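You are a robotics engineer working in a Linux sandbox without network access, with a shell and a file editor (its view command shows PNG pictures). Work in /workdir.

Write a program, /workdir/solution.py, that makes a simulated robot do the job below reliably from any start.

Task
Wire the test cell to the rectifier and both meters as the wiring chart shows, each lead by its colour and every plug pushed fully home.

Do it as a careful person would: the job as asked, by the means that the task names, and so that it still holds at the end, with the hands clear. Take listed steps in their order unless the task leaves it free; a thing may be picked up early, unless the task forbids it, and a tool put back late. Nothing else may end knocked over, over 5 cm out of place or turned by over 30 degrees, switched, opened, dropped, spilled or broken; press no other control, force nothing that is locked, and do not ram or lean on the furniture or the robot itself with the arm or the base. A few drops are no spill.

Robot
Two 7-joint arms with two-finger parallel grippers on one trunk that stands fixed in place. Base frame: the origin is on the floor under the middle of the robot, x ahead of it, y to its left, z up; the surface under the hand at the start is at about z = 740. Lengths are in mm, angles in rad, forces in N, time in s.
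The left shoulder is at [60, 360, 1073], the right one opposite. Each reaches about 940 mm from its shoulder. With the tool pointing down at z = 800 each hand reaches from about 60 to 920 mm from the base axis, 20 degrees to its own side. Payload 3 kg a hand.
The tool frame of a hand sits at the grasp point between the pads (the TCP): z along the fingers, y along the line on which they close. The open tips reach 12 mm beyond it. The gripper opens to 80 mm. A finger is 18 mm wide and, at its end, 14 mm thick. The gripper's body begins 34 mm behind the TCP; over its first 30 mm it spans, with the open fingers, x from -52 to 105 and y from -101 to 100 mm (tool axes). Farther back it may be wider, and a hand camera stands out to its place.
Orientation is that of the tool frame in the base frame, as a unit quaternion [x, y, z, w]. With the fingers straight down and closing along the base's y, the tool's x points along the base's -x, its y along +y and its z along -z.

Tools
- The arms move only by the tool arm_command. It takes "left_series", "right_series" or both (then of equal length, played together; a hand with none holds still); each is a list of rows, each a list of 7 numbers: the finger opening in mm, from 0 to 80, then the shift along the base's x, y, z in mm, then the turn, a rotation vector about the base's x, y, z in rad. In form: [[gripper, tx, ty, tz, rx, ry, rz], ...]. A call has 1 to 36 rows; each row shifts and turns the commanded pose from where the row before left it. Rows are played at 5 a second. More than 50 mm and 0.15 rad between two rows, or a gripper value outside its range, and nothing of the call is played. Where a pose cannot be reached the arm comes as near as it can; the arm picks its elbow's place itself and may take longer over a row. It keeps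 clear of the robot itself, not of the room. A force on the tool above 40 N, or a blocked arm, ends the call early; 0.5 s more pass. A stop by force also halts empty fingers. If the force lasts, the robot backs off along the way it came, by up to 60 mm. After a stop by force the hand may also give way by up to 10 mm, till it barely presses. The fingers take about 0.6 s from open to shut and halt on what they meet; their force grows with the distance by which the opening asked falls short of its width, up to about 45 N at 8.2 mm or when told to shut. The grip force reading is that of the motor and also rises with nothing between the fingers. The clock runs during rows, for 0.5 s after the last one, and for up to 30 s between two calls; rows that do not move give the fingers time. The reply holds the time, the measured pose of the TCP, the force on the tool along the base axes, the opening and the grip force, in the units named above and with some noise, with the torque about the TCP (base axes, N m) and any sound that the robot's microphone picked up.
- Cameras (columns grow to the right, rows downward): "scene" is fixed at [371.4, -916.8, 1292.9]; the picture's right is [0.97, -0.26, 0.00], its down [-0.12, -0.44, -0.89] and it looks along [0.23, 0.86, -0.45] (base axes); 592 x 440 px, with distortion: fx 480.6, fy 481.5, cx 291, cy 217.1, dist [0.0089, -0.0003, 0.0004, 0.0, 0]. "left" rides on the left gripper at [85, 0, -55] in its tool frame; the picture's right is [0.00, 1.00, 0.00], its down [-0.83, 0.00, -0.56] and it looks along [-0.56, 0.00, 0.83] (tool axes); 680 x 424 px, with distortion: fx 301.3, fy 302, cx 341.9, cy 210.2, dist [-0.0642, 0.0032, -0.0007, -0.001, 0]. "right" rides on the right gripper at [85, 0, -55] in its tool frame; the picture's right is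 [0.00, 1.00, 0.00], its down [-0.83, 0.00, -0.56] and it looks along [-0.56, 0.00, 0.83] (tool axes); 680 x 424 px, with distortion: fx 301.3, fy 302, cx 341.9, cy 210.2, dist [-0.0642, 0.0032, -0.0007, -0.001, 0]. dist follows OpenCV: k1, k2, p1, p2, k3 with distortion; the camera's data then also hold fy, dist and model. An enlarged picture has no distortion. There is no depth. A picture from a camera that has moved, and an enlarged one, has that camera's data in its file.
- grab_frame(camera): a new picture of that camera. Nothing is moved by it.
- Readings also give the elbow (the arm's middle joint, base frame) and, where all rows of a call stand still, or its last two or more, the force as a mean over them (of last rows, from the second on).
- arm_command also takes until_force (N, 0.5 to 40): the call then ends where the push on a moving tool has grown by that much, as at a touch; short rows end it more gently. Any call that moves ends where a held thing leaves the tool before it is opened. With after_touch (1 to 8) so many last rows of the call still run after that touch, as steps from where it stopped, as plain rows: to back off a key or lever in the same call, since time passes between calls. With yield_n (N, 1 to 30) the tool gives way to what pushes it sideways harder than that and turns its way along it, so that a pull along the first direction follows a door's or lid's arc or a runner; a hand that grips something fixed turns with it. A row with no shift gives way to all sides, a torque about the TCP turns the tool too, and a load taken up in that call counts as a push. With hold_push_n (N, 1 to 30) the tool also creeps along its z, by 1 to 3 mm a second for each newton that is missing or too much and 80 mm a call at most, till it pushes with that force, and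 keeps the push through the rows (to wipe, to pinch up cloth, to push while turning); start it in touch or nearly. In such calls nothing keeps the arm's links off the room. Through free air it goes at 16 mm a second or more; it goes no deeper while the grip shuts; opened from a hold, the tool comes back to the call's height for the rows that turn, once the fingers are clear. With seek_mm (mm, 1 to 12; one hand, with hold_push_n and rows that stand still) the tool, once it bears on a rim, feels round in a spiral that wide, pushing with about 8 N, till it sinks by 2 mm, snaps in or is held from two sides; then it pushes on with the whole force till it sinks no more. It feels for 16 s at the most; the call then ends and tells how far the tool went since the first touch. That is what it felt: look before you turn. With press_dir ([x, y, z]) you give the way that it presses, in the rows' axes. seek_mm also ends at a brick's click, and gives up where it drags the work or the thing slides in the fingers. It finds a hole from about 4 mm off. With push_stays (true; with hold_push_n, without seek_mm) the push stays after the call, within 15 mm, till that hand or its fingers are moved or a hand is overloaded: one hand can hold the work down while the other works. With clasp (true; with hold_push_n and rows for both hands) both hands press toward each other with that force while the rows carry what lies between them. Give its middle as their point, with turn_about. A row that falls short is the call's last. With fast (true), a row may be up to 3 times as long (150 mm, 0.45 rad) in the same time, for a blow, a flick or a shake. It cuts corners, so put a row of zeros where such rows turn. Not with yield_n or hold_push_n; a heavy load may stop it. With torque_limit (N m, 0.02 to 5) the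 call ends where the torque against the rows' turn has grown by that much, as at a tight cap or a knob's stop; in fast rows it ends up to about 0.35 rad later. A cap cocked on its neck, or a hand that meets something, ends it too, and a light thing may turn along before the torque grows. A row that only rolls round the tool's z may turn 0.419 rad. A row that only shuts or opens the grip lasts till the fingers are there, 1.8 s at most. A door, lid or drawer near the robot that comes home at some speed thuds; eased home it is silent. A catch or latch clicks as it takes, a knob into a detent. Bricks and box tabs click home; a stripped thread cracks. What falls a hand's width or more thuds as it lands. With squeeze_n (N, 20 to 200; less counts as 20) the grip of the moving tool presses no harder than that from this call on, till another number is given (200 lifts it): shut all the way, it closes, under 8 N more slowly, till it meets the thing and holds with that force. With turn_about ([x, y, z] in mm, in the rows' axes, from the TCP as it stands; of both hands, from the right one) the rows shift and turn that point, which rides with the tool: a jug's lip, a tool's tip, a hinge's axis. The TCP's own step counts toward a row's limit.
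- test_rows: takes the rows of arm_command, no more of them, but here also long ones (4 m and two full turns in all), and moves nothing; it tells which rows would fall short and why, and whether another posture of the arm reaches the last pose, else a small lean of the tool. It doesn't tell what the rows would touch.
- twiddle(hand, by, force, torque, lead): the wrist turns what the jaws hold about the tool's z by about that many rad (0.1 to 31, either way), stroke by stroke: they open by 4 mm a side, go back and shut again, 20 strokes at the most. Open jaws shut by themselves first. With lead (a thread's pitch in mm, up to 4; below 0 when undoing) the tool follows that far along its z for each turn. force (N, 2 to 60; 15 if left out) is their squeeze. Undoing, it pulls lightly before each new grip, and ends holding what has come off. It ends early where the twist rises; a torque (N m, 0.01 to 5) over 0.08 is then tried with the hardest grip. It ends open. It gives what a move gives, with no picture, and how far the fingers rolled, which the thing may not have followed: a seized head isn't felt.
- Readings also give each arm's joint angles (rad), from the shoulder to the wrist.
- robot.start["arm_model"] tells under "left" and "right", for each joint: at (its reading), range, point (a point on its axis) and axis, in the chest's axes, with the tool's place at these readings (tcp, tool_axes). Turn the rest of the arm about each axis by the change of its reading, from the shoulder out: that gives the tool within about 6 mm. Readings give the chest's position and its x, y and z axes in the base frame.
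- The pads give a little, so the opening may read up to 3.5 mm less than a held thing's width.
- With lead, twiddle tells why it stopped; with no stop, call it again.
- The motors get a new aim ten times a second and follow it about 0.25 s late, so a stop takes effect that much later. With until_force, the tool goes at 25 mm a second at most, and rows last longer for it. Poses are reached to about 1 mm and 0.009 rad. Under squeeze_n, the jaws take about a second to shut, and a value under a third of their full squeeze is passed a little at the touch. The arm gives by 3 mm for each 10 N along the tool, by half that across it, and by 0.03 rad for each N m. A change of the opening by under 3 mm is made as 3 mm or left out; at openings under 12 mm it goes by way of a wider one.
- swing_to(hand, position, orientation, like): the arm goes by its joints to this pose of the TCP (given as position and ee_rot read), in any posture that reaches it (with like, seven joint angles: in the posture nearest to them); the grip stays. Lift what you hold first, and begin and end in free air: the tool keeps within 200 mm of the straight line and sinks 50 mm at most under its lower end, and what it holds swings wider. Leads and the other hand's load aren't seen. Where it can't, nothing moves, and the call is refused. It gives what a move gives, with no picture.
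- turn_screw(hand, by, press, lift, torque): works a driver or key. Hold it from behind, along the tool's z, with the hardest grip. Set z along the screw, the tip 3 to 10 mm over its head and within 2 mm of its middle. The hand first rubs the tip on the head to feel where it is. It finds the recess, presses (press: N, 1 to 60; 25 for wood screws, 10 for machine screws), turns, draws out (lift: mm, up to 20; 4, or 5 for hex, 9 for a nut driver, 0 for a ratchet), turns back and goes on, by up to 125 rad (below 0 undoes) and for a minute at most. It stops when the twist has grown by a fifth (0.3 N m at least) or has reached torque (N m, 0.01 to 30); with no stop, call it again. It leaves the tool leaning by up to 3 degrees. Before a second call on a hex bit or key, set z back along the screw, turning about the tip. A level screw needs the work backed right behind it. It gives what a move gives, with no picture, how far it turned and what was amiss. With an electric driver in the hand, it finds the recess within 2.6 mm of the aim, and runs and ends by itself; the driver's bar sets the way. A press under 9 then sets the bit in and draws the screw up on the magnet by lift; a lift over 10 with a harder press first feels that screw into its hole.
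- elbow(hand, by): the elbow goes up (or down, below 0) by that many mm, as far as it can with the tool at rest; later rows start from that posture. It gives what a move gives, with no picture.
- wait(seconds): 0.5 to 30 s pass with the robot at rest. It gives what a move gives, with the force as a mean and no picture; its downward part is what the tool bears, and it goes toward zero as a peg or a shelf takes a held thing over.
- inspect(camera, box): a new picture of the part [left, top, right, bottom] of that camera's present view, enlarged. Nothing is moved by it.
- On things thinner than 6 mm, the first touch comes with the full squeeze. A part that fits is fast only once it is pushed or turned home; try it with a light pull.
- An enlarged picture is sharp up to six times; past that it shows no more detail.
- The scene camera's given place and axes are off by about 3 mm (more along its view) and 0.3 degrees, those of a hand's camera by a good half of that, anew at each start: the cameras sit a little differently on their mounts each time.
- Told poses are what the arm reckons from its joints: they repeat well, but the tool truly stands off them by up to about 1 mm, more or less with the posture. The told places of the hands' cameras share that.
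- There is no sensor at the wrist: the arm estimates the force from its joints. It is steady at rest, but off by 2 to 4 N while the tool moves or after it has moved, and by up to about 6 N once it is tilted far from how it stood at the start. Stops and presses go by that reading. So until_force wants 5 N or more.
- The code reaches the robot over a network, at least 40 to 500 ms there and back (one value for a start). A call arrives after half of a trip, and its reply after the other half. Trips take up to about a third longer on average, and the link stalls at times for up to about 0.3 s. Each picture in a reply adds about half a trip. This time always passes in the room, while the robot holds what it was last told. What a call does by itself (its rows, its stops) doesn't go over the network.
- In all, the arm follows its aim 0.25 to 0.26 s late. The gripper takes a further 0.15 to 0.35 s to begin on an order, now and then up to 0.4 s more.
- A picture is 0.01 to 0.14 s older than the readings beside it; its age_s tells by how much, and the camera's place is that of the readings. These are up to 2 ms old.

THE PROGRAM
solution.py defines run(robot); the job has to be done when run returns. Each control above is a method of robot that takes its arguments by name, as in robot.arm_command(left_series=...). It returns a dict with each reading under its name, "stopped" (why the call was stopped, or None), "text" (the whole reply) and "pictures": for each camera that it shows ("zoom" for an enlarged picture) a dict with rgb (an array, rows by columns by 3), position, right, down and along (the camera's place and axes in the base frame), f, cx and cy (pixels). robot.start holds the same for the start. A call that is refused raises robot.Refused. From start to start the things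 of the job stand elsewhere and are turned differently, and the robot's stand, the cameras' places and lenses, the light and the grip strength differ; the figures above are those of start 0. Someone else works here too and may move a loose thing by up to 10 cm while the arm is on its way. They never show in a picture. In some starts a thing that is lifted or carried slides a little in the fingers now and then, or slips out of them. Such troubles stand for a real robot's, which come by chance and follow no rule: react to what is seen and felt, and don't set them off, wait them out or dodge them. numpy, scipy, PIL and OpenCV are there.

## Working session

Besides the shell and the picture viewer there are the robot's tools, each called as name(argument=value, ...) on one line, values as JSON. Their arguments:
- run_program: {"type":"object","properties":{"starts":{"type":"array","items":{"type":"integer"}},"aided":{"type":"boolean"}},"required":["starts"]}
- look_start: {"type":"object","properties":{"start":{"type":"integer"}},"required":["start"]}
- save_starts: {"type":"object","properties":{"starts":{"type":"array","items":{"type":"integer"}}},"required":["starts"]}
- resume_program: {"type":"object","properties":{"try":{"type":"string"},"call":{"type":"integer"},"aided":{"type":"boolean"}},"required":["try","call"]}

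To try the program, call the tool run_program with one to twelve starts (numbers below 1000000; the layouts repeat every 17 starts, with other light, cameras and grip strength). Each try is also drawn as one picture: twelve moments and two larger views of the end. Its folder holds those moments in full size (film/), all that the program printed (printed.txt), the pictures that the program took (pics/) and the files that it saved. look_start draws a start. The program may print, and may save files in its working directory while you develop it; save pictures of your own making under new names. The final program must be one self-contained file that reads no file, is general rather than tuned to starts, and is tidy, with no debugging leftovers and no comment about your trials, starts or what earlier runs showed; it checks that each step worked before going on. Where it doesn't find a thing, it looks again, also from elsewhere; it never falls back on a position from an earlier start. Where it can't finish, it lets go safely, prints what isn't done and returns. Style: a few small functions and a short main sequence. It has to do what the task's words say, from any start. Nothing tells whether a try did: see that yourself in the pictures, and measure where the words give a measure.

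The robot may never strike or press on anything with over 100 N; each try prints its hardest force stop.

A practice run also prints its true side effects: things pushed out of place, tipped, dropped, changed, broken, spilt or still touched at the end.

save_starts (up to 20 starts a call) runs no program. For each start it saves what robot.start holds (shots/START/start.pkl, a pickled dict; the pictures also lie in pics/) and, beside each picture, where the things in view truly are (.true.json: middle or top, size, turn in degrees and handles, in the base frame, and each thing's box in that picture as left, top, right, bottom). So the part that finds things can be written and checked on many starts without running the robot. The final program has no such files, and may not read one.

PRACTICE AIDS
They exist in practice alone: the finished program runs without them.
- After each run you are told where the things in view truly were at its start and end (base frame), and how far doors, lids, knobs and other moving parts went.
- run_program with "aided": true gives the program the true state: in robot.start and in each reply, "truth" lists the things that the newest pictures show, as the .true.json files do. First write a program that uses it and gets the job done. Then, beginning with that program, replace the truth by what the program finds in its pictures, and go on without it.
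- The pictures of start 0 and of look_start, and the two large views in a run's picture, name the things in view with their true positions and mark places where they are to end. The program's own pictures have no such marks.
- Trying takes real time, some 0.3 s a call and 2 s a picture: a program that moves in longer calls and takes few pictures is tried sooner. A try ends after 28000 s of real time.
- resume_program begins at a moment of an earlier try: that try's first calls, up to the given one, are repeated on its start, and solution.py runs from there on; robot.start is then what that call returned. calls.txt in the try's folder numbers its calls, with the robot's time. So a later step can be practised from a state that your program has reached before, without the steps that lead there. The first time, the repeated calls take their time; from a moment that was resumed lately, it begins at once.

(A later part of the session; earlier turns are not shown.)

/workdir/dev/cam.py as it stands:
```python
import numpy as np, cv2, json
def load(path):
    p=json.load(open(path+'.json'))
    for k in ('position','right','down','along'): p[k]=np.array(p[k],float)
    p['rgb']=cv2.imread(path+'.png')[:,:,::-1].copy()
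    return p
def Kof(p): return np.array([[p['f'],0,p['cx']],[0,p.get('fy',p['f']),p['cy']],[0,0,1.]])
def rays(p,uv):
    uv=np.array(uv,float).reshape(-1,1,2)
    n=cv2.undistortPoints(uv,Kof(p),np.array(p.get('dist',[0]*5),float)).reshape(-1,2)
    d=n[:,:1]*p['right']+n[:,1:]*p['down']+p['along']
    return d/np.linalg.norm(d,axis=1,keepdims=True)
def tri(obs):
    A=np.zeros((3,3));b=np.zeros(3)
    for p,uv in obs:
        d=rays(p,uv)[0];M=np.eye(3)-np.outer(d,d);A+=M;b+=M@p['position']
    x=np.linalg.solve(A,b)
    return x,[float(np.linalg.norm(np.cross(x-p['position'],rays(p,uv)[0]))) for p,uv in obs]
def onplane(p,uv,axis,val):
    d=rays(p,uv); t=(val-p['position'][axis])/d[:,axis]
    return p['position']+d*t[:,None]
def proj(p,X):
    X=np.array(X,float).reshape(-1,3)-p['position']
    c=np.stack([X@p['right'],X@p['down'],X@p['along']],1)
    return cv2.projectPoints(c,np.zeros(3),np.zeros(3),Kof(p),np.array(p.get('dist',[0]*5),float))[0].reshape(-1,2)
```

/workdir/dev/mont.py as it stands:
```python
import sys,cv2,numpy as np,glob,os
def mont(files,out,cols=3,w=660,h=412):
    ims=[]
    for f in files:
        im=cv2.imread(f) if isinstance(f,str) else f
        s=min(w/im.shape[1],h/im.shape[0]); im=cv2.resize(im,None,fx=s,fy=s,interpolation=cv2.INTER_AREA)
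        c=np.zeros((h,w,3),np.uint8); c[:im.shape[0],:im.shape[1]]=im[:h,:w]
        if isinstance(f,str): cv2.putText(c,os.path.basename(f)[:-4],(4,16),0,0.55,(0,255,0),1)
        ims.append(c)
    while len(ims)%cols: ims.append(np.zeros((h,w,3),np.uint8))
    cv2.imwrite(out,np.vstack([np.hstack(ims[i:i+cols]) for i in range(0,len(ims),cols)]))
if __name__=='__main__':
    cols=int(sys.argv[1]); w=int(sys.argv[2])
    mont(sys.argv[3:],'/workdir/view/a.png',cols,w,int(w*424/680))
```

run_program(starts=[0,1,2,3,4,5,6,7,8,9,10,11])

```text
start 0: the program ran to its end; ended at 6 s after 6 calls; force stops 0; side effects: none; picture: runs/004_start0/film.png
truly, at the start (base frame, mm): black lead middle [646.0, 122.0, 743.0]; black plug middle [644.0, 399.0, 746.0], turned 93.0 degrees; black plug middle [650.0, -155.0, 746.0], turned 91.0 degrees; yellow lead middle [598.0, -240.0, 743.0]; yellow plug middle [546.0, -39.0, 746.0], turned 105.0 degrees; yellow plug middle [649.0, -440.0, 746.0], turned 172.0 degrees; orange lead middle [594.0, 76.0, 743.0]; orange plug middle [602.0, 253.0, 746.0], turned 18.0 degrees; orange plug middle [586.0, -101.0, 746.0], turned 156.0 degrees; blue lead middle [723.0, -279.0, 743.0]; blue plug middle [707.0, -113.0, 746.0], turned 115.0 degrees; blue plug middle [739.0, -445.0, 746.0], turned 67.0 degrees; red lead middle [682.0, 153.0, 743.0]; red plug middle [705.0, 319.0, 746.0], turned 79.0 degrees; red plug middle [667.0, -13.0, 746.0], turned 118.0 degrees; masking cap middle [536.0, 530.0, 768.0], turned -90.0 degrees
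truly, at the end (base frame, mm): black lead middle [646.0, 122.0, 743.0]; black plug middle [644.0, 399.0, 746.0], turned 93.0 degrees; black plug middle [650.0, -155.0, 746.0], turned 91.0 degrees; yellow lead middle [598.0, -240.0, 743.0]; yellow plug middle [546.0, -39.0, 746.0], turned 105.0 degrees; yellow plug middle [649.0, -440.0, 746.0], turned 172.0 degrees; orange lead middle [594.0, 76.0, 743.0]; orange plug middle [602.0, 253.0, 746.0], turned 18.0 degrees; orange plug middle [586.0, -101.0, 746.0], turned 156.0 degrees; blue lead middle [723.0, -279.0, 743.0]; blue plug middle [707.0, -113.0, 746.0], turned 115.0 degrees; blue plug middle [739.0, -445.0, 746.0], turned 67.0 degrees; red lead middle [682.0, 153.0, 743.0]; red plug middle [705.0, 319.0, 746.0], turned 79.0 degrees; red plug middle [667.0, -13.0, 746.0], turned 118.0 degrees; masking cap middle [536.0, 530.0, 768.0], turned -90.0 degrees
1.3 None [ 489.6  210.1 1080.3] [ 489.7 -209.2 1080.1] [ 0.15 -0.21  0.15  2.25  0.08  1.23  0.27] [ 0.16 -0.21  0.16  2.26  0.08  1.22  0.28]
4.4 None [541.  190.4 869.9] [ 541.  -150.4  869.9] [ 0.25  0.23 -0.04  2.44 -1.44  0.09  1.63] [ 0.53  0.26 -0.23  2.42 -1.25  0.08  1.54]

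start 1: the program ran to its end; ended at 5 s after 6 calls; force stops 0; side effects: none; picture: runs/004_start1/film.png
truly, at the start (base frame, mm): black lead middle [497.0, 107.0, 743.0]; black plug middle [519.0, 383.0, 746.0], turned 88.0 degrees; black plug middle [474.0, -169.0, 746.0], turned 96.0 degrees; yellow lead middle [566.0, 53.0, 743.0]; yellow plug middle [611.0, 255.0, 746.0], turned 75.0 degrees; yellow plug middle [520.0, -149.0, 746.0], turned 98.0 degrees; orange lead middle [573.0, 220.0, 744.0]; orange plug middle [572.0, 397.0, 746.0], turned 142.0 degrees; orange plug middle [583.0, 43.0, 747.0], turned -85.0 degrees; blue lead middle [637.0, -140.0, 743.0]; blue plug middle [639.0, 27.0, 746.0], turned 171.0 degrees; blue plug middle [636.0, -307.0, 746.0], turned 148.0 degrees; red lead middle [705.0, 283.0, 743.0]; red plug middle [699.0, 449.0, 746.0], turned -78.0 degrees; red plug middle [711.0, 116.0, 746.0], turned -159.0 degrees
truly, at the end (base frame, mm): black lead middle [497.0, 107.0, 743.0]; black plug middle [519.0, 383.0, 746.0], turned 88.0 degrees; black plug middle [474.0, -169.0, 746.0], turned 96.0 degrees; yellow lead middle [566.0, 53.0, 743.0]; yellow plug middle [611.0, 255.0, 746.0], turned 75.0 degrees; yellow plug middle [520.0, -149.0, 746.0], turned 98.0 degrees; orange lead middle [573.0, 220.0, 744.0]; orange plug middle [572.0, 397.0, 746.0], turned 142.0 degrees; orange plug middle [583.0, 43.0, 747.0], turned -85.0 degrees; blue lead middle [637.0, -140.0, 743.0]; blue plug middle [639.0, 27.0, 746.0], turned 171.0 degrees; blue plug middle [636.0, -307.0, 746.0], turned 148.0 degrees; red lead middle [705.0, 283.0, 743.0]; red plug middle [699.0, 449.0, 746.0], turned -78.0 degrees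; red plug middle [711.0, 116.0, 746.0], turned -159.0 degrees
1.4 None [ 489.   209.9 1080.4] [ 489.4 -210.2 1080.3] [ 0.16 -0.21  0.15  2.25  0.08  1.23  0.28] [ 0.27 -0.21  0.04  2.25  0.06  1.23  0.29]
4.3 None [541.1 189.7 869.8] [ 540.4 -149.9  869.6] [ 0.26  0.23 -0.06  2.44 -1.46  0.08  1.65] [ 0.68  0.27 -0.38  2.43 -1.23  0.06  1.55]

start 2: the program ran to its end; ended at 4 s after 6 calls; force stops 0; side effects: none; picture: runs/004_start2/film.png
truly, at the start (base frame, mm): black lead middle [493.0, 51.0, 743.0]; black plug middle [541.0, 324.0, 746.0], turned 83.0 degrees; black plug middle [446.0, -222.0, 746.0], turned 91.0 degrees; yellow lead middle [512.0, -77.0, 743.0]; yellow plug middle [533.0, 129.0, 746.0], turned 84.0 degrees; yellow plug middle [490.0, -283.0, 746.0], turned 151.0 degrees; orange lead middle [597.0, 37.0, 743.0]; orange plug middle [621.0, 213.0, 746.0], turned 13.0 degrees; orange plug middle [574.0, -138.0, 746.0], turned 151.0 degrees; blue lead middle [659.0, -96.0, 743.0]; blue plug middle [699.0, 66.0, 746.0], turned 157.0 degrees; blue plug middle [619.0, -258.0, 746.0], turned 135.0 degrees; red lead middle [673.0, 130.0, 743.0]; red plug middle [689.0, 296.0, 746.0], turned -85.0 degrees; red plug middle [658.0, -37.0, 746.0], turned -166.0 degrees
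truly, at the end (base frame, mm): black lead middle [493.0, 51.0, 743.0]; black plug middle [541.0, 324.0, 746.0], turned 83.0 degrees; black plug middle [446.0, -222.0, 746.0], turned 91.0 degrees; yellow lead middle [512.0, -77.0, 743.0]; yellow plug middle [533.0, 129.0, 746.0], turned 84.0 degrees; yellow plug middle [490.0, -283.0, 746.0], turned 151.0 degrees; orange lead middle [597.0, 37.0, 743.0]; orange plug middle [621.0, 213.0, 746.0], turned 13.0 degrees; orange plug middle [574.0, -138.0, 746.0], turned 151.0 degrees; blue lead middle [659.0, -96.0, 743.0]; blue plug middle [699.0, 66.0, 746.0], turned 157.0 degrees; blue plug middle [619.0, -258.0, 746.0], turned 135.0 degrees; red lead middle [673.0, 130.0, 743.0]; red plug middle [689.0, 296.0, 746.0], turned -85.0 degrees; red plug middle [658.0, -37.0, 746.0], turned -166.0 degrees; masking cap middle [536.0, 530.0, 768.0], turned -90.0 degrees
1.5 None [ 489.8  210.3 1080.3] [ 489.5 -209.7 1080. ] [ 0.16 -0.21  0.15  2.25  0.08  1.23  0.27] [ 0.15 -0.21  0.16  2.25  0.08  1.23  0.28]
3.6 None [540.5 189.6 870. ] [ 539.9 -150.2  870.5] [ 0.25  0.23 -0.04  2.44 -1.45  0.09  1.64] [ 0.53  0.26 -0.23  2.42 -1.31  0.09  1.61]

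start 3: the program ran to its end; ended at 5 s after 6 calls; force stops 0; side effects: none; picture: runs/004_start3/film.png
truly, at the start (base frame, mm): black lead middle [607.0, 175.0, 743.0]; black plug middle [635.0, 451.0, 746.0], turned 86.0 degrees; black plug middle [586.0, -101.0, 746.0], turned 94.0 degrees; yellow lead middle [561.0, -64.0, 743.0]; yellow plug middle [512.0, 137.0, 746.0], turned 118.0 degrees; yellow plug middle [615.0, -264.0, 746.0], turned 166.0 degrees; orange lead middle [529.0, 71.0, 745.0]; orange plug middle [590.0, 237.0, 746.0], turned 15.0 degrees; orange plug middle [486.0, -99.0, 746.0], turned 149.0 degrees; blue lead middle [664.0, -169.0, 743.0]; blue plug middle [660.0, -2.0, 746.0], turned 172.0 degrees; blue plug middle [668.0, -336.0, 746.0], turned 150.0 degrees; red lead middle [734.0, 183.0, 743.0]; red plug middle [716.0, 349.0, 746.0], turned -73.0 degrees; red plug middle [753.0, 17.0, 746.0], turned -154.0 degrees; masking cap middle [586.0, 580.0, 768.0], turned -90.0 degrees
truly, at the end (base frame, mm): black lead middle [607.0, 175.0, 743.0]; black plug middle [635.0, 451.0, 746.0], turned 86.0 degrees; black plug middle [586.0, -101.0, 746.0], turned 94.0 degrees; yellow lead middle [561.0, -64.0, 743.0]; yellow plug middle [512.0, 137.0, 746.0], turned 118.0 degrees; yellow plug middle [615.0, -264.0, 746.0], turned 166.0 degrees; orange lead middle [529.0, 71.0, 745.0]; orange plug middle [590.0, 237.0, 746.0], turned 15.0 degrees; orange plug middle [486.0, -99.0, 746.0], turned 149.0 degrees; blue lead middle [664.0, -169.0, 743.0]; blue plug middle [660.0, -2.0, 746.0], turned 172.0 degrees; blue plug middle [668.0, -336.0, 746.0], turned 150.0 degrees; red lead middle [734.0, 183.0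, 743.0]; red plug middle [716.0, 349.0, 746.0], turned -73.0 degrees; red plug middle [753.0, 17.0, 746.0], turned -154.0 degrees; masking cap middle [586.0, 580.0, 768.0], turned -90.0 degrees
1.5 None [ 489.2  210.6 1079.3] [ 490.  -209.2 1079.6] [ 0.17 -0.21  0.14  2.26  0.07  1.23  0.28] [ 0.24 -0.21  0.08  2.26  0.06  1.22  0.29]
4.3 None [540.6 190.  870.8] [ 539.5 -150.8  870.8] [ 0.27  0.23 -0.07  2.44 -1.44  0.08  1.63] [ 0.64  0.26 -0.34  2.43 -1.21  0.06  1.52]

start 4: the program ran to its end; ended at 4 s after 6 calls; force stops 0; side effects: none; picture: runs/004_start4/film.png
truly, at the start (base frame, mm): black lead middle [430.0, 122.0, 743.0]; black plug middle [444.0, 398.0, 746.0], turned 90.0 degrees; black plug middle [415.0, -155.0, 746.0], turned 98.0 degrees; yellow lead middle [577.0, -60.0, 743.0]; yellow plug middle [513.0, 137.0, 746.0], turned -79.0 degrees; yellow plug middle [640.0, -257.0, 746.0], turned 168.0 degrees; orange lead middle [524.0, 135.0, 743.0]; orange plug middle [502.0, 311.0, 746.0], turned 31.0 degrees; orange plug middle [546.0, -41.0, 746.0], turned 156.0 degrees; blue lead middle [613.0, 6.0, 743.0]; blue plug middle [643.0, 170.0, 746.0], turned -173.0 degrees; blue plug middle [589.0, -159.0, 746.0], turned -109.0 degrees; red lead middle [623.0, 133.0, 745.0]; red plug middle [622.0, 300.0, 746.0], turned 64.0 degrees; red plug middle [645.0, -31.0, 747.0], turned -75.0 degrees
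truly, at the end (base frame, mm): black lead middle [430.0, 122.0, 743.0]; black plug middle [444.0, 398.0, 746.0], turned 90.0 degrees; black plug middle [415.0, -155.0, 746.0], turned 98.0 degrees; yellow lead middle [577.0, -60.0, 743.0]; yellow plug middle [513.0, 137.0, 746.0], turned -79.0 degrees; yellow plug middle [640.0, -257.0, 746.0], turned 168.0 degrees; orange lead middle [524.0, 135.0, 743.0]; orange plug middle [502.0, 311.0, 746.0], turned 31.0 degrees; orange plug middle [546.0, -41.0, 746.0], turned 156.0 degrees; blue lead middle [613.0, 6.0, 743.0]; blue plug middle [643.0, 170.0, 746.0], turned -173.0 degrees; blue plug middle [589.0, -159.0, 746.0], turned -109.0 degrees; red lead middle [623.0, 133.0, 745.0]; red plug middle [622.0, 300.0, 746.0], turned 64.0 degrees; red plug middle [645.0, -31.0, 747.0], turned -75.0 degrees; masking cap middle [530.0, 580.0, 768.0], turned -90.0 degrees
1.2 None [ 489.7  210.3 1079.6] [ 489.5 -209.5 1079.8] [ 0.15 -0.21  0.15  2.25  0.08  1.23  0.27] [ 0.27 -0.21  0.05  2.25  0.06  1.23  0.29]
3.7 None [540.4 189.3 870.4] [ 540.1 -149.7  870.2] [ 0.26  0.23 -0.06  2.44 -1.46  0.08  1.65] [ 0.65  0.26 -0.35  2.43 -1.22  0.07  1.53]

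start 5: the program ran to its end; ended at 4 s after 6 calls; force stops 0; side effects: none; picture: runs/004_start5/film.png
truly, at the start (base frame, mm): black lead middle [642.0, -56.0, 743.0]; black plug middle [604.0, 205.0, 746.0], turned 0.0 degrees; black plug middle [728.0, -307.0, 746.0], turned 28.0 degrees; yellow lead middle [592.0, -157.0, 743.0]; yellow plug middle [578.0, 49.0, 746.0], turned 160.0 degrees; yellow plug middle [609.0, -364.0, 746.0], turned 101.0 degrees; orange lead middle [687.0, 107.0, 743.0]; orange plug middle [647.0, 280.0, 746.0], turned 64.0 degrees; orange plug middle [724.0, -66.0, 746.0], turned 122.0 degrees; blue lead middle [649.0, -86.0, 744.0]; blue plug middle [680.0, 78.0, 746.0], turned 107.0 degrees; blue plug middle [641.0, -252.0, 746.0], turned -22.0 degrees; red lead middle [747.0, 233.0, 743.0]; red plug middle [739.0, 399.0, 746.0], turned -77.0 degrees; red plug middle [755.0, 66.0, 746.0], turned -158.0 degrees
truly, at the end (base frame, mm): black lead middle [642.0, -56.0, 743.0]; black plug middle [604.0, 205.0, 746.0], turned 0.0 degrees; black plug middle [728.0, -307.0, 746.0], turned 28.0 degrees; yellow lead middle [592.0, -157.0, 743.0]; yellow plug middle [578.0, 49.0, 746.0], turned 160.0 degrees; yellow plug middle [609.0, -364.0, 746.0], turned 101.0 degrees; orange lead middle [687.0, 107.0, 743.0]; orange plug middle [647.0, 280.0, 746.0], turned 64.0 degrees; orange plug middle [724.0, -66.0, 746.0], turned 122.0 degrees; blue lead middle [649.0, -86.0, 744.0]; blue plug middle [680.0, 78.0, 746.0], turned 107.0 degrees; blue plug middle [641.0, -252.0, 746.0], turned -22.0 degrees; red lead middle [747.0, 233.0, 743.0]; red plug middle [739.0, 399.0, 746.0], turned -77.0 degrees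; red plug middle [755.0, 66.0, 746.0], turned -158.0 degrees; masking cap middle [586.0, 580.0, 768.0], turned -90.0 degrees
1.3 None [ 489.7  209.7 1079.7] [ 489.8 -209.9 1080.2] [ 0.18 -0.21  0.13  2.25  0.07  1.23  0.28] [ 0.27 -0.21  0.04  2.25  0.06  1.23  0.29]
3.6 None [541.1 190.7 871.2] [ 540.2 -149.3  870.6] [ 0.29  0.23 -0.08  2.44 -1.42  0.08  1.61] [ 0.66  0.26 -0.36  2.43 -1.23  0.07  1.55]

start 6: the program ran to its end; ended at 4 s after 6 calls; force stops 0; side effects: none; picture: runs/004_start6/film.png
truly, at the start (base frame, mm): black lead middle [515.0, 92.0, 743.0]; black plug middle [564.0, 365.0, 746.0], turned 82.0 degrees; black plug middle [465.0, -180.0, 746.0], turned 93.0 degrees; yellow lead middle [556.0, -116.0, 743.0]; yellow plug middle [579.0, 90.0, 746.0], turned 84.0 degrees; yellow plug middle [532.0, -322.0, 746.0], turned 151.0 degrees; orange lead middle [543.0, 55.0, 743.0]; orange plug middle [557.0, 232.0, 746.0], turned 16.0 degrees; orange plug middle [529.0, -121.0, 746.0], turned 154.0 degrees; blue lead middle [589.0, -239.0, 743.0]; blue plug middle [590.0, -72.0, 746.0], turned 171.0 degrees; blue plug middle [589.0, -406.0, 746.0], turned 148.0 degrees; red lead middle [620.0, 92.0, 743.0]; red plug middle [614.0, 259.0, 746.0], turned -78.0 degrees; red plug middle [626.0, -74.0, 746.0], turned -159.0 degrees
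truly, at the end (base frame, mm): black lead middle [515.0, 92.0, 743.0]; black plug middle [564.0, 365.0, 746.0], turned 82.0 degrees; black plug middle [465.0, -180.0, 746.0], turned 93.0 degrees; yellow lead middle [556.0, -116.0, 743.0]; yellow plug middle [579.0, 90.0, 746.0], turned 84.0 degrees; yellow plug middle [532.0, -322.0, 746.0], turned 151.0 degrees; orange lead middle [543.0, 55.0, 743.0]; orange plug middle [557.0, 232.0, 746.0], turned 16.0 degrees; orange plug middle [529.0, -121.0, 746.0], turned 154.0 degrees; blue lead middle [589.0, -239.0, 743.0]; blue plug middle [590.0, -72.0, 746.0], turned 171.0 degrees; blue plug middle [589.0, -406.0, 746.0], turned 148.0 degrees; red lead middle [620.0, 92.0, 743.0]; red plug middle [614.0, 259.0, 746.0], turned -78.0 degrees; red plug middle [626.0, -74.0, 746.0], turned -159.0 degrees; masking cap middle [530.0, 530.0, 768.0], turned -90.0 degrees
1.1 None [ 489.9  210.  1080.2] [ 490.3 -210.1 1079.8] [ 0.2  -0.21  0.11  2.25  0.07  1.23  0.28] [ 0.24 -0.21  0.07  2.25  0.06  1.23  0.29]
3.4 None [540.3 189.9 870.2] [ 539.7 -150.1  870. ] [ 0.28  0.23 -0.07  2.44 -1.44  0.09  1.64] [ 0.64  0.26 -0.34  2.43 -1.24  0.07  1.55]

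start 7: the program ran to its end; ended at 4 s after 6 calls; force stops 0; side effects: none; picture: runs/004_start7/film.png
truly, at the start (base frame, mm): black lead middle [543.0, 131.0, 743.0]; black plug middle [604.0, 401.0, 746.0], turned 80.0 degrees; black plug middle [483.0, -140.0, 746.0], turned 88.0 degrees; yellow lead middle [662.0, 75.0, 743.0]; yellow plug middle [614.0, 276.0, 746.0], turned -133.0 degrees; yellow plug middle [706.0, -127.0, 746.0], turned -122.0 degrees; orange lead middle [644.0, 216.0, 744.0]; orange plug middle [669.0, 391.0, 746.0], turned 120.0 degrees; orange plug middle [618.0, 41.0, 746.0], turned -70.0 degrees; blue lead middle [738.0, -37.0, 743.0]; blue plug middle [758.0, 129.0, 746.0], turned 164.0 degrees; blue plug middle [718.0, -203.0, 746.0], turned 141.0 degrees; red lead middle [711.0, 275.0, 743.0]; red plug middle [709.0, 442.0, 746.0], turned -79.0 degrees; red plug middle [712.0, 108.0, 746.0], turned -160.0 degrees
truly, at the end (base frame, mm): black lead middle [543.0, 131.0, 743.0]; black plug middle [604.0, 401.0, 746.0], turned 80.0 degrees; black plug middle [483.0, -140.0, 746.0], turned 88.0 degrees; yellow lead middle [662.0, 75.0, 743.0]; yellow plug middle [614.0, 276.0, 746.0], turned -133.0 degrees; yellow plug middle [706.0, -127.0, 746.0], turned -122.0 degrees; orange lead middle [644.0, 216.0, 744.0]; orange plug middle [669.0, 391.0, 746.0], turned 120.0 degrees; orange plug middle [618.0, 41.0, 746.0], turned -70.0 degrees; blue lead middle [738.0, -37.0, 743.0]; blue plug middle [758.0, 129.0, 746.0], turned 164.0 degrees; blue plug middle [718.0, -203.0, 746.0], turned 141.0 degrees; red lead middle [711.0, 275.0, 743.0]; red plug middle [709.0, 442.0, 746.0], turned -79.0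 degrees; red plug middle [712.0, 108.0, 746.0], turned -160.0 degrees
1.0 None [ 489.6  209.5 1080.3] [ 488.8 -209.6 1080.6] [ 0.13 -0.21  0.18  2.25  0.08  1.23  0.27] [ 0.28 -0.21  0.04  2.26  0.06  1.23  0.29]
3.6 None [540.8 191.3 869.3] [ 540.9 -150.5  869.5] [ 0.23  0.23 -0.03  2.44 -1.46  0.08  1.65] [ 0.67  0.27 -0.37  2.43 -1.22  0.06  1.54]

start 8: the program ran to its end; ended at 4 s after 6 calls; force stops 0; side effects: none; picture: runs/004_start8/film.png
truly, at the start (base frame, mm): black lead middle [559.0, 110.0, 743.0]; black plug middle [538.0, 386.0, 746.0], turned 94.0 degrees; black plug middle [591.0, -165.0, 746.0], turned 104.0 degrees; yellow lead middle [561.0, -54.0, 743.0]; yellow plug middle [547.0, 153.0, 746.0], turned 86.0 degrees; yellow plug middle [577.0, -260.0, 746.0], turned 114.0 degrees; orange lead middle [645.0, -37.0, 743.0]; orange plug middle [645.0, 140.0, 746.0], turned 70.0 degrees; orange plug middle [647.0, -214.0, 746.0], turned 114.0 degrees; blue lead middle [667.0, -194.0, 743.0]; blue plug middle [704.0, -31.0, 746.0], turned 157.0 degrees; blue plug middle [630.0, -357.0, 746.0], turned 131.0 degrees; red lead middle [675.0, 104.0, 743.0]; red plug middle [695.0, 270.0, 746.0], turned 89.0 degrees; red plug middle [655.0, -62.0, 746.0], turned 102.0 degrees
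truly, at the end (base frame, mm): black lead middle [559.0, 110.0, 743.0]; black plug middle [538.0, 386.0, 746.0], turned 94.0 degrees; black plug middle [591.0, -165.0, 746.0], turned 104.0 degrees; yellow lead middle [561.0, -54.0, 743.0]; yellow plug middle [547.0, 153.0, 746.0], turned 86.0 degrees; yellow plug middle [577.0, -260.0, 746.0], turned 114.0 degrees; orange lead middle [645.0, -37.0, 743.0]; orange plug middle [645.0, 140.0, 746.0], turned 70.0 degrees; orange plug middle [647.0, -214.0, 746.0], turned 114.0 degrees; blue lead middle [667.0, -194.0, 743.0]; blue plug middle [704.0, -31.0, 746.0], turned 157.0 degrees; blue plug middle [630.0, -357.0, 746.0], turned 131.0 degrees; red lead middle [675.0, 104.0, 743.0]; red plug middle [695.0, 270.0, 746.0], turned 89.0 degrees; red plug middle [655.0, -62.0, 746.0], turned 102.0 degrees; masking cap middle [536.0, 530.0, 768.0], turned -90.0 degrees
1.0 None [ 489.6  209.4 1079.9] [ 489.3 -209.6 1079.6] [ 0.29 -0.21  0.02  2.25  0.05  1.23  0.29] [ 0.14 -0.21  0.17  2.25  0.08  1.23  0.28]
3.5 None [540.5 190.3 870. ] [ 540.5 -150.7  870.4] [ 0.46  0.23 -0.25  2.45 -1.38  0.04  1.6 ] [ 0.51  0.25 -0.21  2.42 -1.3   0.09  1.6 ]

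start 9: the program ran to its end; ended at 6 s after 6 calls; force stops 0; side effects: none; picture: runs/004_start9/film.png
truly, at the start (base frame, mm): black lead middle [514.0, 87.0, 743.0]; black plug middle [576.0, 357.0, 746.0], turned 84.0 degrees; black plug middle [449.0, -182.0, 746.0], turned 78.0 degrees; yellow lead middle [467.0, -173.0, 743.0]; yellow plug middle [511.0, 29.0, 746.0], turned 60.0 degrees; yellow plug middle [414.0, -373.0, 746.0], turned 85.0 degrees; orange lead middle [551.0, -6.0, 743.0]; orange plug middle [571.0, 170.0, 746.0], turned 14.0 degrees; orange plug middle [531.0, -182.0, 746.0], turned 152.0 degrees; blue lead middle [615.0, -96.0, 743.0]; blue plug middle [591.0, 69.0, 746.0], turned 179.0 degrees; blue plug middle [639.0, -262.0, 746.0], turned 157.0 degrees; red lead middle [638.0, 184.0, 743.0]; red plug middle [645.0, 351.0, 746.0], turned -82.0 degrees; red plug middle [632.0, 17.0, 746.0], turned -163.0 degrees
truly, at the end (base frame, mm): black lead middle [514.0, 87.0, 743.0]; black plug middle [576.0, 357.0, 746.0], turned 84.0 degrees; black plug middle [449.0, -182.0, 746.0], turned 78.0 degrees; yellow lead middle [467.0, -173.0, 743.0]; yellow plug middle [511.0, 29.0, 746.0], turned 60.0 degrees; yellow plug middle [414.0, -373.0, 746.0], turned 85.0 degrees; orange lead middle [551.0, -6.0, 743.0]; orange plug middle [571.0, 170.0, 746.0], turned 14.0 degrees; orange plug middle [531.0, -182.0, 746.0], turned 152.0 degrees; blue lead middle [615.0, -96.0, 743.0]; blue plug middle [591.0, 69.0, 746.0], turned 179.0 degrees; blue plug middle [639.0, -262.0, 746.0], turned 157.0 degrees; red lead middle [638.0, 184.0, 743.0]; red plug middle [645.0, 351.0, 746.0], turned -82.0 degrees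; red plug middle [632.0, 17.0, 746.0], turned -163.0 degrees; masking cap middle [530.0, 530.0, 768.0], turned -90.0 degrees
2.2 None [ 490.8  210.1 1080.5] [ 490.2 -210.  1079.8] [ 0.2  -0.2   0.11  2.25  0.07  1.23  0.28] [ 0.13 -0.21  0.17  2.25  0.08  1.23  0.27]
5.2 None [538.8 189.3 869.8] [ 539.5 -150.4  870. ] [ 0.3   0.23 -0.1   2.44 -1.45  0.08  1.64] [ 0.51  0.25 -0.21  2.42 -1.28  0.09  1.58]

start 10: the program ran to its end; ended at 5 s after 6 calls; force stops 0; side effects: none; picture: runs/004_start10/film.png
truly, at the start (base frame, mm): black lead middle [430.0, -13.0, 743.0]; black plug middle [452.0, 263.0, 746.0], turned 88.0 degrees; black plug middle [408.0, -289.0, 746.0], turned 96.0 degrees; yellow lead middle [658.0, 4.0, 743.0]; yellow plug middle [660.0, 210.0, 746.0], turned 82.0 degrees; yellow plug middle [682.0, -201.0, 746.0], turned 103.0 degrees; orange lead middle [609.0, 136.0, 743.0]; orange plug middle [629.0, 312.0, 746.0], turned -12.0 degrees; orange plug middle [592.0, -40.0, 746.0], turned 169.0 degrees; blue lead middle [620.0, -121.0, 743.0]; blue plug middle [622.0, 46.0, 746.0], turned 170.0 degrees; blue plug middle [617.0, -288.0, 746.0], turned 149.0 degrees; red lead middle [694.0, 175.0, 743.0]; red plug middle [683.0, 342.0, 746.0], turned -76.0 degrees; red plug middle [706.0, 8.0, 746.0], turned -157.0 degrees
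truly, at the end (base frame, mm): black lead middle [430.0, -13.0, 743.0]; black plug middle [452.0, 263.0, 746.0], turned 88.0 degrees; black plug middle [408.0, -289.0, 746.0], turned 96.0 degrees; yellow lead middle [658.0, 4.0, 743.0]; yellow plug middle [660.0, 210.0, 746.0], turned 82.0 degrees; yellow plug middle [682.0, -201.0, 746.0], turned 103.0 degrees; orange lead middle [609.0, 136.0, 743.0]; orange plug middle [629.0, 312.0, 746.0], turned -12.0 degrees; orange plug middle [592.0, -40.0, 746.0], turned 169.0 degrees; blue lead middle [620.0, -121.0, 743.0]; blue plug middle [622.0, 46.0, 746.0], turned 170.0 degrees; blue plug middle [617.0, -288.0, 746.0], turned 149.0 degrees; red lead middle [694.0, 175.0, 743.0]; red plug middle [683.0, 342.0, 746.0], turned -76.0 degrees; red plug middle [706.0, 8.0, 746.0], turned -157.0 degrees; masking cap middle [536.0, 580.0, 768.0], turned -90.0 degrees
1.3 None [ 489.1  209.8 1080.4] [ 489.5 -209.9 1079.8] [ 0.16 -0.21  0.15  2.25  0.08  1.23  0.28] [ 0.26 -0.21  0.05  2.25  0.06  1.23  0.29]
4.4 None [541.3 190.2 869.2] [ 541.3 -149.5  870.1] [ 0.27  0.23 -0.07  2.44 -1.47  0.08  1.66] [ 0.65  0.26 -0.35  2.42 -1.26  0.07  1.58]

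start 11: the program ran to its end; ended at 6 s after 6 calls; force stops 0; side effects: none; picture: runs/004_start11/film.png
truly, at the start (base frame, mm): black lead middle [456.0, 3.0, 743.0]; black plug middle [459.0, 280.0, 746.0], turned 93.0 degrees; black plug middle [453.0, -274.0, 746.0], turned 100.0 degrees; yellow lead middle [564.0, -38.0, 743.0]; yellow plug middle [590.0, 167.0, 746.0], turned 82.0 degrees; yellow plug middle [536.0, -243.0, 746.0], turned 91.0 degrees; orange lead middle [513.0, 50.0, 743.0]; orange plug middle [504.0, 227.0, 746.0], turned 24.0 degrees; orange plug middle [522.0, -127.0, 746.0], turned 161.0 degrees; blue lead middle [591.0, -166.0, 743.0]; blue plug middle [579.0, 1.0, 746.0], turned -168.0 degrees; blue plug middle [603.0, -332.0, 746.0], turned 125.0 degrees; red lead middle [607.0, 177.0, 743.0]; red plug middle [594.0, 343.0, 746.0], turned -90.0 degrees; red plug middle [611.0, 10.0, 746.0], turned -107.0 degrees
truly, at the end (base frame, mm): black lead middle [456.0, 3.0, 743.0]; black plug middle [459.0, 280.0, 746.0], turned 93.0 degrees; black plug middle [453.0, -274.0, 746.0], turned 100.0 degrees; yellow lead middle [564.0, -38.0, 743.0]; yellow plug middle [590.0, 167.0, 746.0], turned 82.0 degrees; yellow plug middle [536.0, -243.0, 746.0], turned 91.0 degrees; orange lead middle [513.0, 50.0, 743.0]; orange plug middle [504.0, 227.0, 746.0], turned 24.0 degrees; orange plug middle [522.0, -127.0, 746.0], turned 161.0 degrees; blue lead middle [591.0, -166.0, 743.0]; blue plug middle [579.0, 1.0, 746.0], turned -168.0 degrees; blue plug middle [603.0, -332.0, 746.0], turned 125.0 degrees; red lead middle [607.0, 177.0, 743.0]; red plug middle [594.0, 343.0, 746.0], turned -90.0 degrees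; red plug middle [611.0, 10.0, 746.0], turned -107.0 degrees; masking cap middle [530.0, 530.0, 768.0], turned -90.0 degrees
2.0 None [ 490.8  210.6 1080. ] [ 491.2 -209.8 1079.7] [ 0.17 -0.21  0.14  2.25  0.07  1.23  0.28] [ 0.17 -0.21  0.14  2.25  0.07  1.23  0.28]
5.1 None [539.1 190.7 869.8] [ 539.4 -150.2  870.4] [ 0.27  0.23 -0.07  2.44 -1.45  0.08  1.64] [ 0.54  0.25 -0.24  2.43 -1.25  0.09  1.55]
```

```bash
cd /workdir; ls -ld --time-style=full-iso runs/*/solution.py runs/*/printed.txt runs/*/film | cut -c30- | tail -36; cat runs/004*/printed.txt
```

```text
 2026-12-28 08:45:21.119916614 +0000 runs/004_start0/film
 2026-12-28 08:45:05.371917321 +0000 runs/004_start0/printed.txt
 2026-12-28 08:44:52.210991626 +0000 runs/004_start0/solution.py
 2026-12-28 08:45:16.327916829 +0000 runs/004_start1/film
 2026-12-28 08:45:00.779917528 +0000 runs/004_start1/printed.txt
 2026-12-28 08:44:46.123061368 +0000 runs/004_start1/solution.py
 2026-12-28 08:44:09.139919847 +0000 runs/004_start10/film
 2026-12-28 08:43:52.187920608 +0000 runs/004_start10/printed.txt
 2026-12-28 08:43:37.668571525 +0000 runs/004_start10/solution.py
 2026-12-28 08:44:49.399918039 +0000 runs/004_start11/film
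 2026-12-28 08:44:30.838222866 +0000 runs/004_start11/printed.txt
 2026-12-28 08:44:15.419236830 +0000 runs/004_start11/solution.py
 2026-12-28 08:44:08.983919854 +0000 runs/004_start2/film
 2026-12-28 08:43:53.820710465 +0000 runs/004_start2/printed.txt
 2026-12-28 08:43:40.934556563 +0000 runs/004_start2/solution.py
 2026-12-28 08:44:14.427919609 +0000 runs/004_start3/film
 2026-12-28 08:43:57.845320768 +0000 runs/004_start3/printed.txt
 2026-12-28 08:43:43.161149005 +0000 runs/004_start3/solution.py
 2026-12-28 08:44:38.171918543 +0000 runs/004_start4/film
 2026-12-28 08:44:23.127919219 +0000 runs/004_start4/printed.txt
 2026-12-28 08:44:09.839139010 +0000 runs/004_start4/solution.py
 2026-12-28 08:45:21.195916611 +0000 runs/004_start5/film
 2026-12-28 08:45:07.326494599 +0000 runs/004_start5/printed.txt
 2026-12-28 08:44:55.229100522 +0000 runs/004_start5/solution.py
 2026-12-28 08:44:09.211919844 +0000 runs/004_start6/film
 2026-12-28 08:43:53.269267861 +0000 runs/004_start6/printed.txt
 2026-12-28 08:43:40.593869940 +0000 runs/004_start6/solution.py
 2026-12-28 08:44:44.971918238 +0000 runs/004_start7/film
 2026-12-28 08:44:28.604910476 +0000 runs/004_start7/printed.txt
 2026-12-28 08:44:16.298023607 +0000 runs/004_start7/solution.py
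 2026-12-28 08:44:46.427918172 +0000 runs/004_start8/film
 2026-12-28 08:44:30.339918895 +0000 runs/004_start8/printed.txt
 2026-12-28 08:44:18.449637188 +0000 runs/004_start8/solution.py
 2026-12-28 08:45:23.551916505 +0000 runs/004_start9/film
 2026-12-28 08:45:09.049873485 +0000 runs/004_start9/printed.txt
 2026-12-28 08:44:52.794605258 +0000 runs/004_start9/solution.py
1.3 None [ 489.6  210.1 1080.3] [ 489.7 -209.2 1080.1] [ 0.15 -0.21  0.15  2.25  0.08  1.23  0.27] [ 0.16 -0.21  0.16  2.26  0.08  1.22  0.28]
4.4 None [541.  190.4 869.9] [ 541.  -150.4  869.9] [ 0.25  0.23 -0.04  2.44 -1.44  0.09  1.63] [ 0.53  0.26 -0.23  2.42 -1.25  0.08  1.54]
1.4 None [ 489.   209.9 1080.4] [ 489.4 -210.2 1080.3] [ 0.16 -0.21  0.15  2.25  0.08  1.23  0.28] [ 0.27 -0.21  0.04  2.25  0.06  1.23  0.29]
4.3 None [541.1 189.7 869.8] [ 540.4 -149.9  869.6] [ 0.26  0.23 -0.06  2.44 -1.46  0.08  1.65] [ 0.68  0.27 -0.38  2.43 -1.23  0.06  1.55]
1.3 None [ 489.1  209.8 1080.4] [ 489.5 -209.9 1079.8] [ 0.16 -0.21  0.15  2.25  0.08  1.23  0.28] [ 0.26 -0.21  0.05  2.25  0.06  1.23  0.29]
4.4 None [541.3 190.2 869.2] [ 541.3 -149.5  870.1] [ 0.27  0.23 -0.07  2.44 -1.47  0.08  1.66] [ 0.65  0.26 -0.35  2.42 -1.26  0.07  1.58]
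2.0 None [ 490.8  210.6 1080. ] [ 491.2 -209.8 1079.7] [ 0.17 -0.21  0.14  2.25  0.07  1.23  0.28] [ 0.17 -0.21  0.14  2.25  0.07  1.23  0.28]
5.1 None [539.1 190.7 869.8] [ 539.4 -150.2  870.4] [ 0.27  0.23 -0.07  2.44 -1.45  0.08  1.64] [ 0.54  0.25 -0.24  2.43 -1.25  0.09  1.55]
1.5 None [ 489.8  210.3 1080.3] [ 489.5 -209.7 1080. ] [ 0.16 -0.21  0.15  2.25  0.08  1.23  0.27] [ 0.15 -0.21  0.16  2.25  0.08  1.23  0.28]
3.6 None [540.5 189.6 870. ] [ 539.9 -150.2  870.5] [ 0.25  0.23 -0.04  2.44 -1.45  0.09  1.64] [ 0.53  0.26 -0.23  2.42 -1.31  0.09  1.61]
1.5 None [ 489.2  210.6 1079.3] [ 490.  -209.2 1079.6] [ 0.17 -0.21  0.14  2.26  0.07  1.23  0.28] [ 0.24 -0.21  0.08  2.26  0.06  1.22  0.29]
4.3 None [540.6 190.  870.8] [ 539.5 -150.8  870.8] [ 0.27  0.23 -0.07  2.44 -1.44  0.08  1.63] [ 0.64  0.26 -0.34  2.43 -1.21  0.06  1.52]
1.2 None [ 489.7  210.3 1079.6] [ 489.5 -209.5 1079.8] [ 0.15 -0.21  0.15  2.25  0.08  1.23  0.27] [ 0.27 -0.21  0.05  2.25  0.06  1.23  0.29]
3.7 None [540.4 189.3 870.4] [ 540.1 -149.7  870.2] [ 0.26  0.23 -0.06  2.44 -1.46  0.08  1.65] [ 0.65  0.26 -0.35  2.43 -1.22  0.07  1.53]
1.3 None [ 489.7  209.7 1079.7] [ 489.8 -209.9 1080.2] [ 0.18 -0.21  0.13  2.25  0.07  1.23  0.28] [ 0.27 -0.21  0.04  2.25  0.06  1.23  0.29]
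3.6 None [541.1 190.7 871.2] [ 540.2 -149.3  870.6] [ 0.29  0.23 -0.08  2.44 -1.42  0.08  1.61] [ 0.66  0.26 -0.36  2.43 -1.23  0.07  1.55]
1.1 None [ 489.9  210.  1080.2] [ 490.3 -210.1 1079.8] [ 0.2  -0.21  0.11  2.25  0.07  1.23  0.28] [ 0.24 -0.21  0.07  2.25  0.06  1.23  0.29]
3.4 None [540.3 189.9 870.2] [ 539.7 -150.1  870. ] [ 0.28  0.23 -0.07  2.44 -1.44  0.09  1.64] [ 0.64  0.26 -0.34  2.43 -1.24  0.07  1.55]
1.0 None [ 489.6  209.5 1080.3] [ 488.8 -209.6 1080.6] [ 0.13 -0.21  0.18  2.25  0.08  1.23  0.27] [ 0.28 -0.21  0.04  2.26  0.06  1.23  0.29]
3.6 None [540.8 191.3 869.3] [ 540.9 -150.5  869.5] [ 0.23  0.23 -0.03  2.44 -1.46  0.08  1.65] [ 0.67  0.27 -0.37  2.43 -1.22  0.06  1.54]
1.0 None [ 489.6  209.4 1079.9] [ 489.3 -209.6 1079.6] [ 0.29 -0.21  0.02  2.25  0.05  1.23  0.29] [ 0.14 -0.21  0.17  2.25  0.08  1.23  0.28]
3.5 None [540.5 190.3 870. ] [ 540.5 -150.7  870.4] [ 0.46  0.23 -0.25  2.45 -1.38  0.04  1.6 ] [ 0.51  0.25 -0.21  2.42 -1.3   0.09  1.6 ]
2.2 None [ 490.8  210.1 1080.5] [ 490.2 -210.  1079.8] [ 0.2  -0.2   0.11  2.25  0.07  1.23  0.28] [ 0.13 -0.21  0.17  2.25  0.08  1.23  0.27]
5.2 None [538.8 189.3 869.8] [ 539.5 -150.4  870. ] [ 0.3   0.23 -0.1   2.44 -1.45  0.08  1.64] [ 0.51  0.25 -0.21  2.42 -1.28  0.09  1.58]
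```

```bash
cd /workdir; ls runs/004_start4/pics | grep png; python3 dev/mont.py 4 500 $(for s in 4 8 9; do ls runs/004_start$s/pics/*zoom.png; done)
```

```text
000_left.png
000_right.png
000_scene.png
002_zoom.png
003_zoom.png
005_zoom.png
006_zoom.png
```

View /workdir/view/a.png

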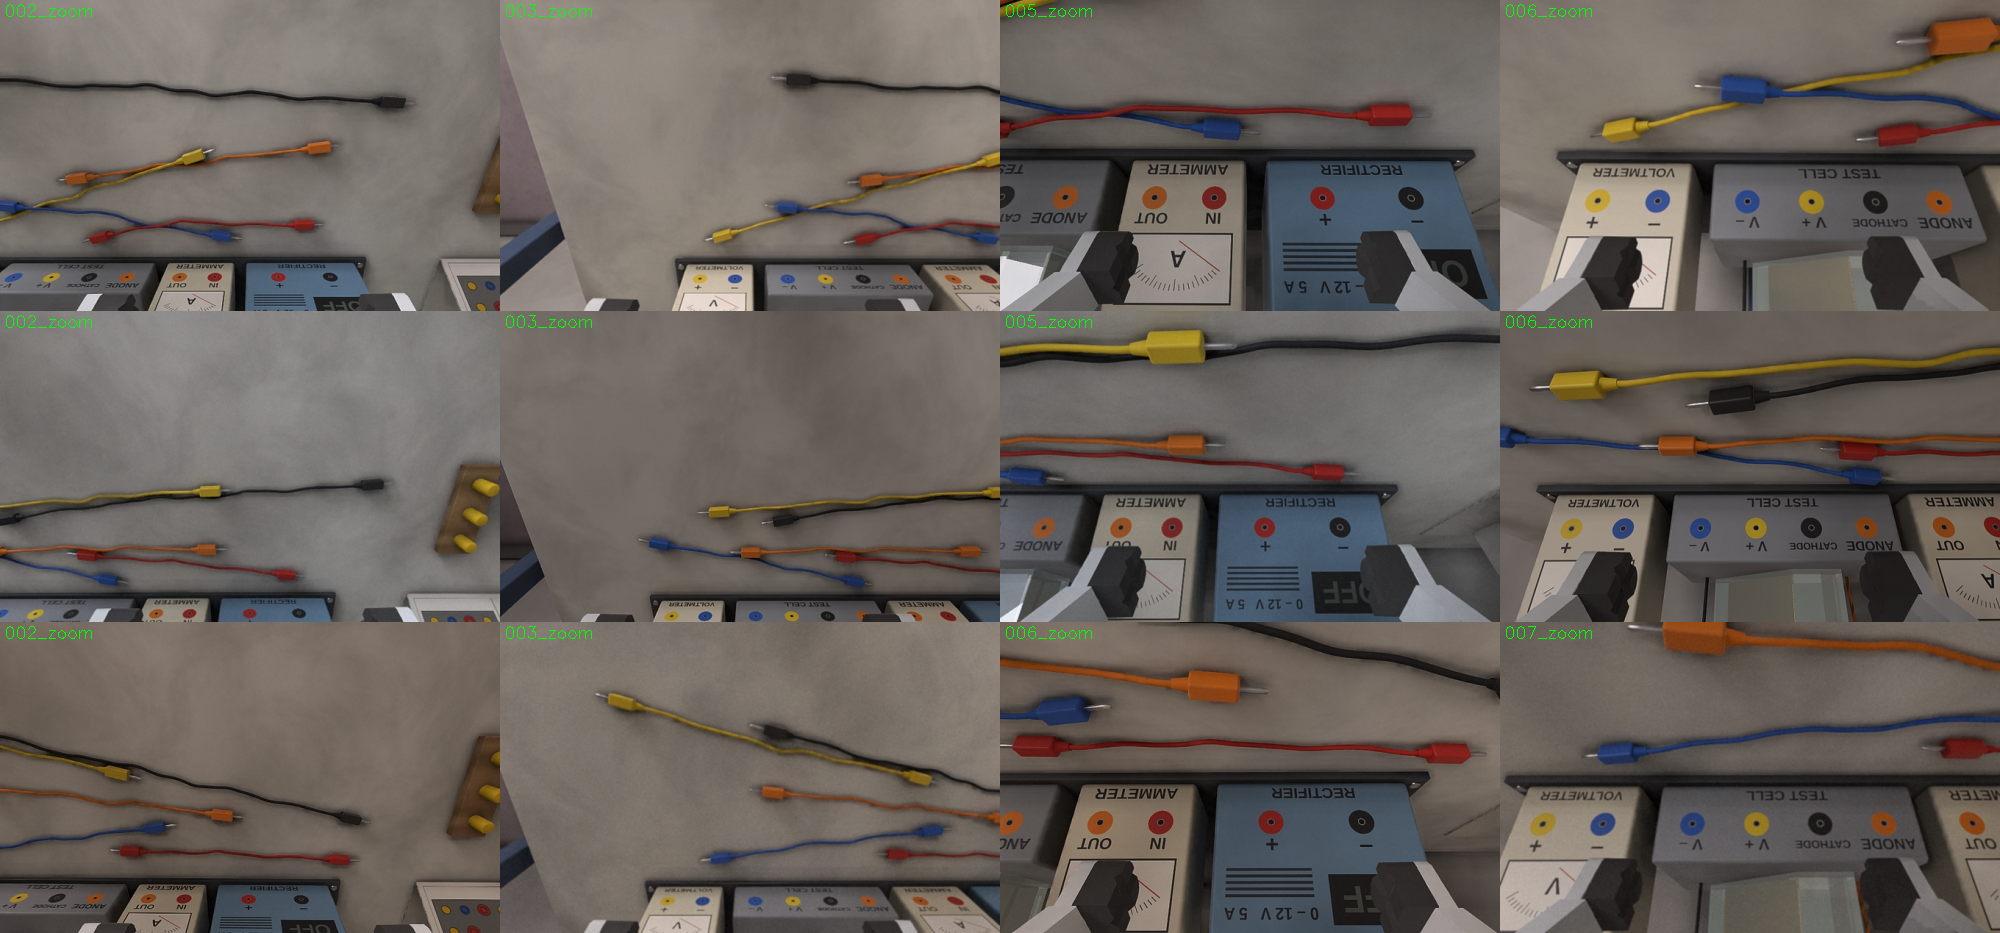

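```bash
cd /workdir; cat > dev/t1.py <<'EOF'
import sys; sys.path.insert(0,'dev')
from cam import *
import collections
np.set_printoptions(precision=2,suppress=True,linewidth=200)
st=collections.defaultdict(list)
for i in range(17):
  for c in ('left','right'):
    p=load(f'shots/{i}/pics/000_{c}'); tr=json.load(open(f'shots/{i}/pics/000_{c}.true.json'))['things']
    im=p['rgb'].astype(float)
    tab=np.median(im[20:180,150:530].reshape(-1,3),axis=0); st['table'].append([*tab])
    for t in tr:
        n=t['name'].split()
        if n[1]=='plug':
            lead=[l for l in tr if l['name']==n[0]+' lead']
            if not lead: continue
            d=np.array(lead[0]['centre'])-t['centre']; d/=np.linalg.norm(d)
            u,v=proj(p,np.array(t['centre'])+5*d+[0,0,3])[0].round().astype(int)
            if 10<u<670 and 10<v<280:
                col=im[v-1:v+2,u-2:u+3].reshape(-1,3).mean(0)/tab
                h=cv2.cvtColor(col.astype(np.float32)[None,None],cv2.COLOR_RGB2HSV)[0,0]; h[0]=(h[0]+60)%360-60
                st[n[0]].append([*h,*col])
for k,v in st.items():
    v=np.array(v); print(k,len(v),'min',v.min(0),'med',np.median(v,0),'max',v.max(0))
EOF
python3 dev/t1.py
```

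```text
table 34 min [98. 88. 77.] med [116.  108.5 102.5] max [159.  149.5 139. ]
black 34 min [-59.51   0.01   0.19   0.18   0.18   0.19] med [249.15   0.05   0.27   0.26   0.25   0.27] max [296.84   0.1    0.36   0.35   0.35   0.36]
yellow 55 min [47.25  0.65  0.92  0.92  0.77  0.19] med [48.39  0.77  1.14  1.14  0.96  0.26] max [50.07  0.83  1.35  1.35  1.15  0.36]
orange 56 min [24.29  0.71  0.97  0.97  0.5   0.14] med [25.31  0.8   1.15  1.15  0.62  0.23] max [26.91  0.87  1.28  1.28  0.71  0.33]
blue 60 min [221.44   0.62   0.71   0.2    0.36   0.71] med [222.39   0.7    0.91   0.28   0.46   0.91] max [223.81   0.75   1.09   0.36   0.58   1.09]
red 59 min [-0.89  0.49  0.72  0.72  0.19  0.18] med [1.66 0.73 0.88 0.88 0.26 0.24] max [3.49 0.8  1.02 1.02 0.43 0.42]
```

```bash
cd /workdir; cat > dev/t2.py <<'EOF'
import sys,glob; sys.path.insert(0,'dev')
from cam import *
np.set_printoptions(precision=1,suppress=True,linewidth=220)
HUE=dict(red=2,orange=25,yellow=48,blue=222)
def discs(p):
    im=p['rgb'].astype(np.float32); tab=np.median(im[10:120,150:530].reshape(-1,3),axis=0)
    hsv=cv2.cvtColor(cv2.GaussianBlur(im/tab,(0,0),0.7).astype(np.float32),cv2.COLOR_RGB2HSV)
    out=[]
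    for c in list(HUE)+['black']:
        if c=='black': m=(hsv[...,2]<0.5)&(hsv[...,1]<0.45)
        else: m=(np.abs((hsv[...,0]-HUE[c]+180)%360-180)<11)&(hsv[...,1]>(0.6 if c=='blue' else .45))
        cs,hi=cv2.findContours(m.astype(np.uint8),cv2.RETR_EXTERNAL,cv2.CHAIN_APPROX_NONE)
        for k in cs:
            if len(k)<14: continue
            (u,v),(a,b),_=cv2.fitEllipse(k); ar=cv2.contourArea(k)
            if ar>0.92*np.pi*a*b/4 and a>0.4*b and b<60: out.append((c,(u,v),b))
    return out
for i in range(12):
    fs=sorted(glob.glob(f'runs/004_start{i}/pics/*zoom.png')); P=[load(f[:-4]) for f in fs]
    res=[]
    for far,near in ((P[0],P[2]),(P[1],P[3])):
        for c,uv,b in discs(near):
            for c2,uv2,b2 in discs(far):
                if c==c2:
                    X,e=tri([(near,uv),(far,uv2)])
                    if e[0]<1.5 and 780<X[2]<797: res.append((X[1],X[0],X[2],c,b*((X-near['position'])@near['along'])/near['f']))
    res.sort(); y0=res[0][0]
    print(i,f'y0={y0:.0f} dia {np.median([r[4] for r in res]):.1f}',' '.join(f'{r[3][:3]}({r[0]-y0:.1f},{r[1]:.1f},{r[2]:.1f})' for r in res))
EOF
python3 dev/t2.py
```

```text
0 y0=-340 dia 21.8 yel(0.0,739.8,787.1) blu(54.3,740.2,787.1) blu(135.9,740.0,787.4) yel(194.5,740.4,787.5) bla(252.7,740.3,787.6) ora(310.8,740.2,787.9) ora(390.4,740.6,788.8) red(444.6,741.6,788.5) red(543.7,742.3,788.2) bla(624.4,742.2,788.4)
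1 y0=-239 dia 21.3 yel(0.0,740.2,787.6) blu(53.8,740.5,787.4) blu(134.3,740.1,787.5) yel(192.0,739.9,787.5) ora(306.9,739.8,787.3) ora(309.7,738.4,786.8) ora(390.6,738.2,787.0) red(444.5,738.0,787.3) red(542.1,737.9,787.3)
2 y0=-338 dia 21.2 yel(0.0,739.8,786.0) blu(54.3,739.9,786.0) blu(135.7,739.8,786.4) yel(194.1,739.8,786.4) bla(252.3,739.6,786.7) ora(309.7,739.5,786.7) ora(393.6,736.4,787.0) red(446.9,736.3,787.2) red(543.5,736.5,787.5) bla(622.5,737.0,787.4)Traceback (most recent call last):
  File "/workdir/dev/t2.py", line 27, in <module>
    res.sort(); y0=res[0][0]
                   ~~~^^^
IndexError: list index out of range
```

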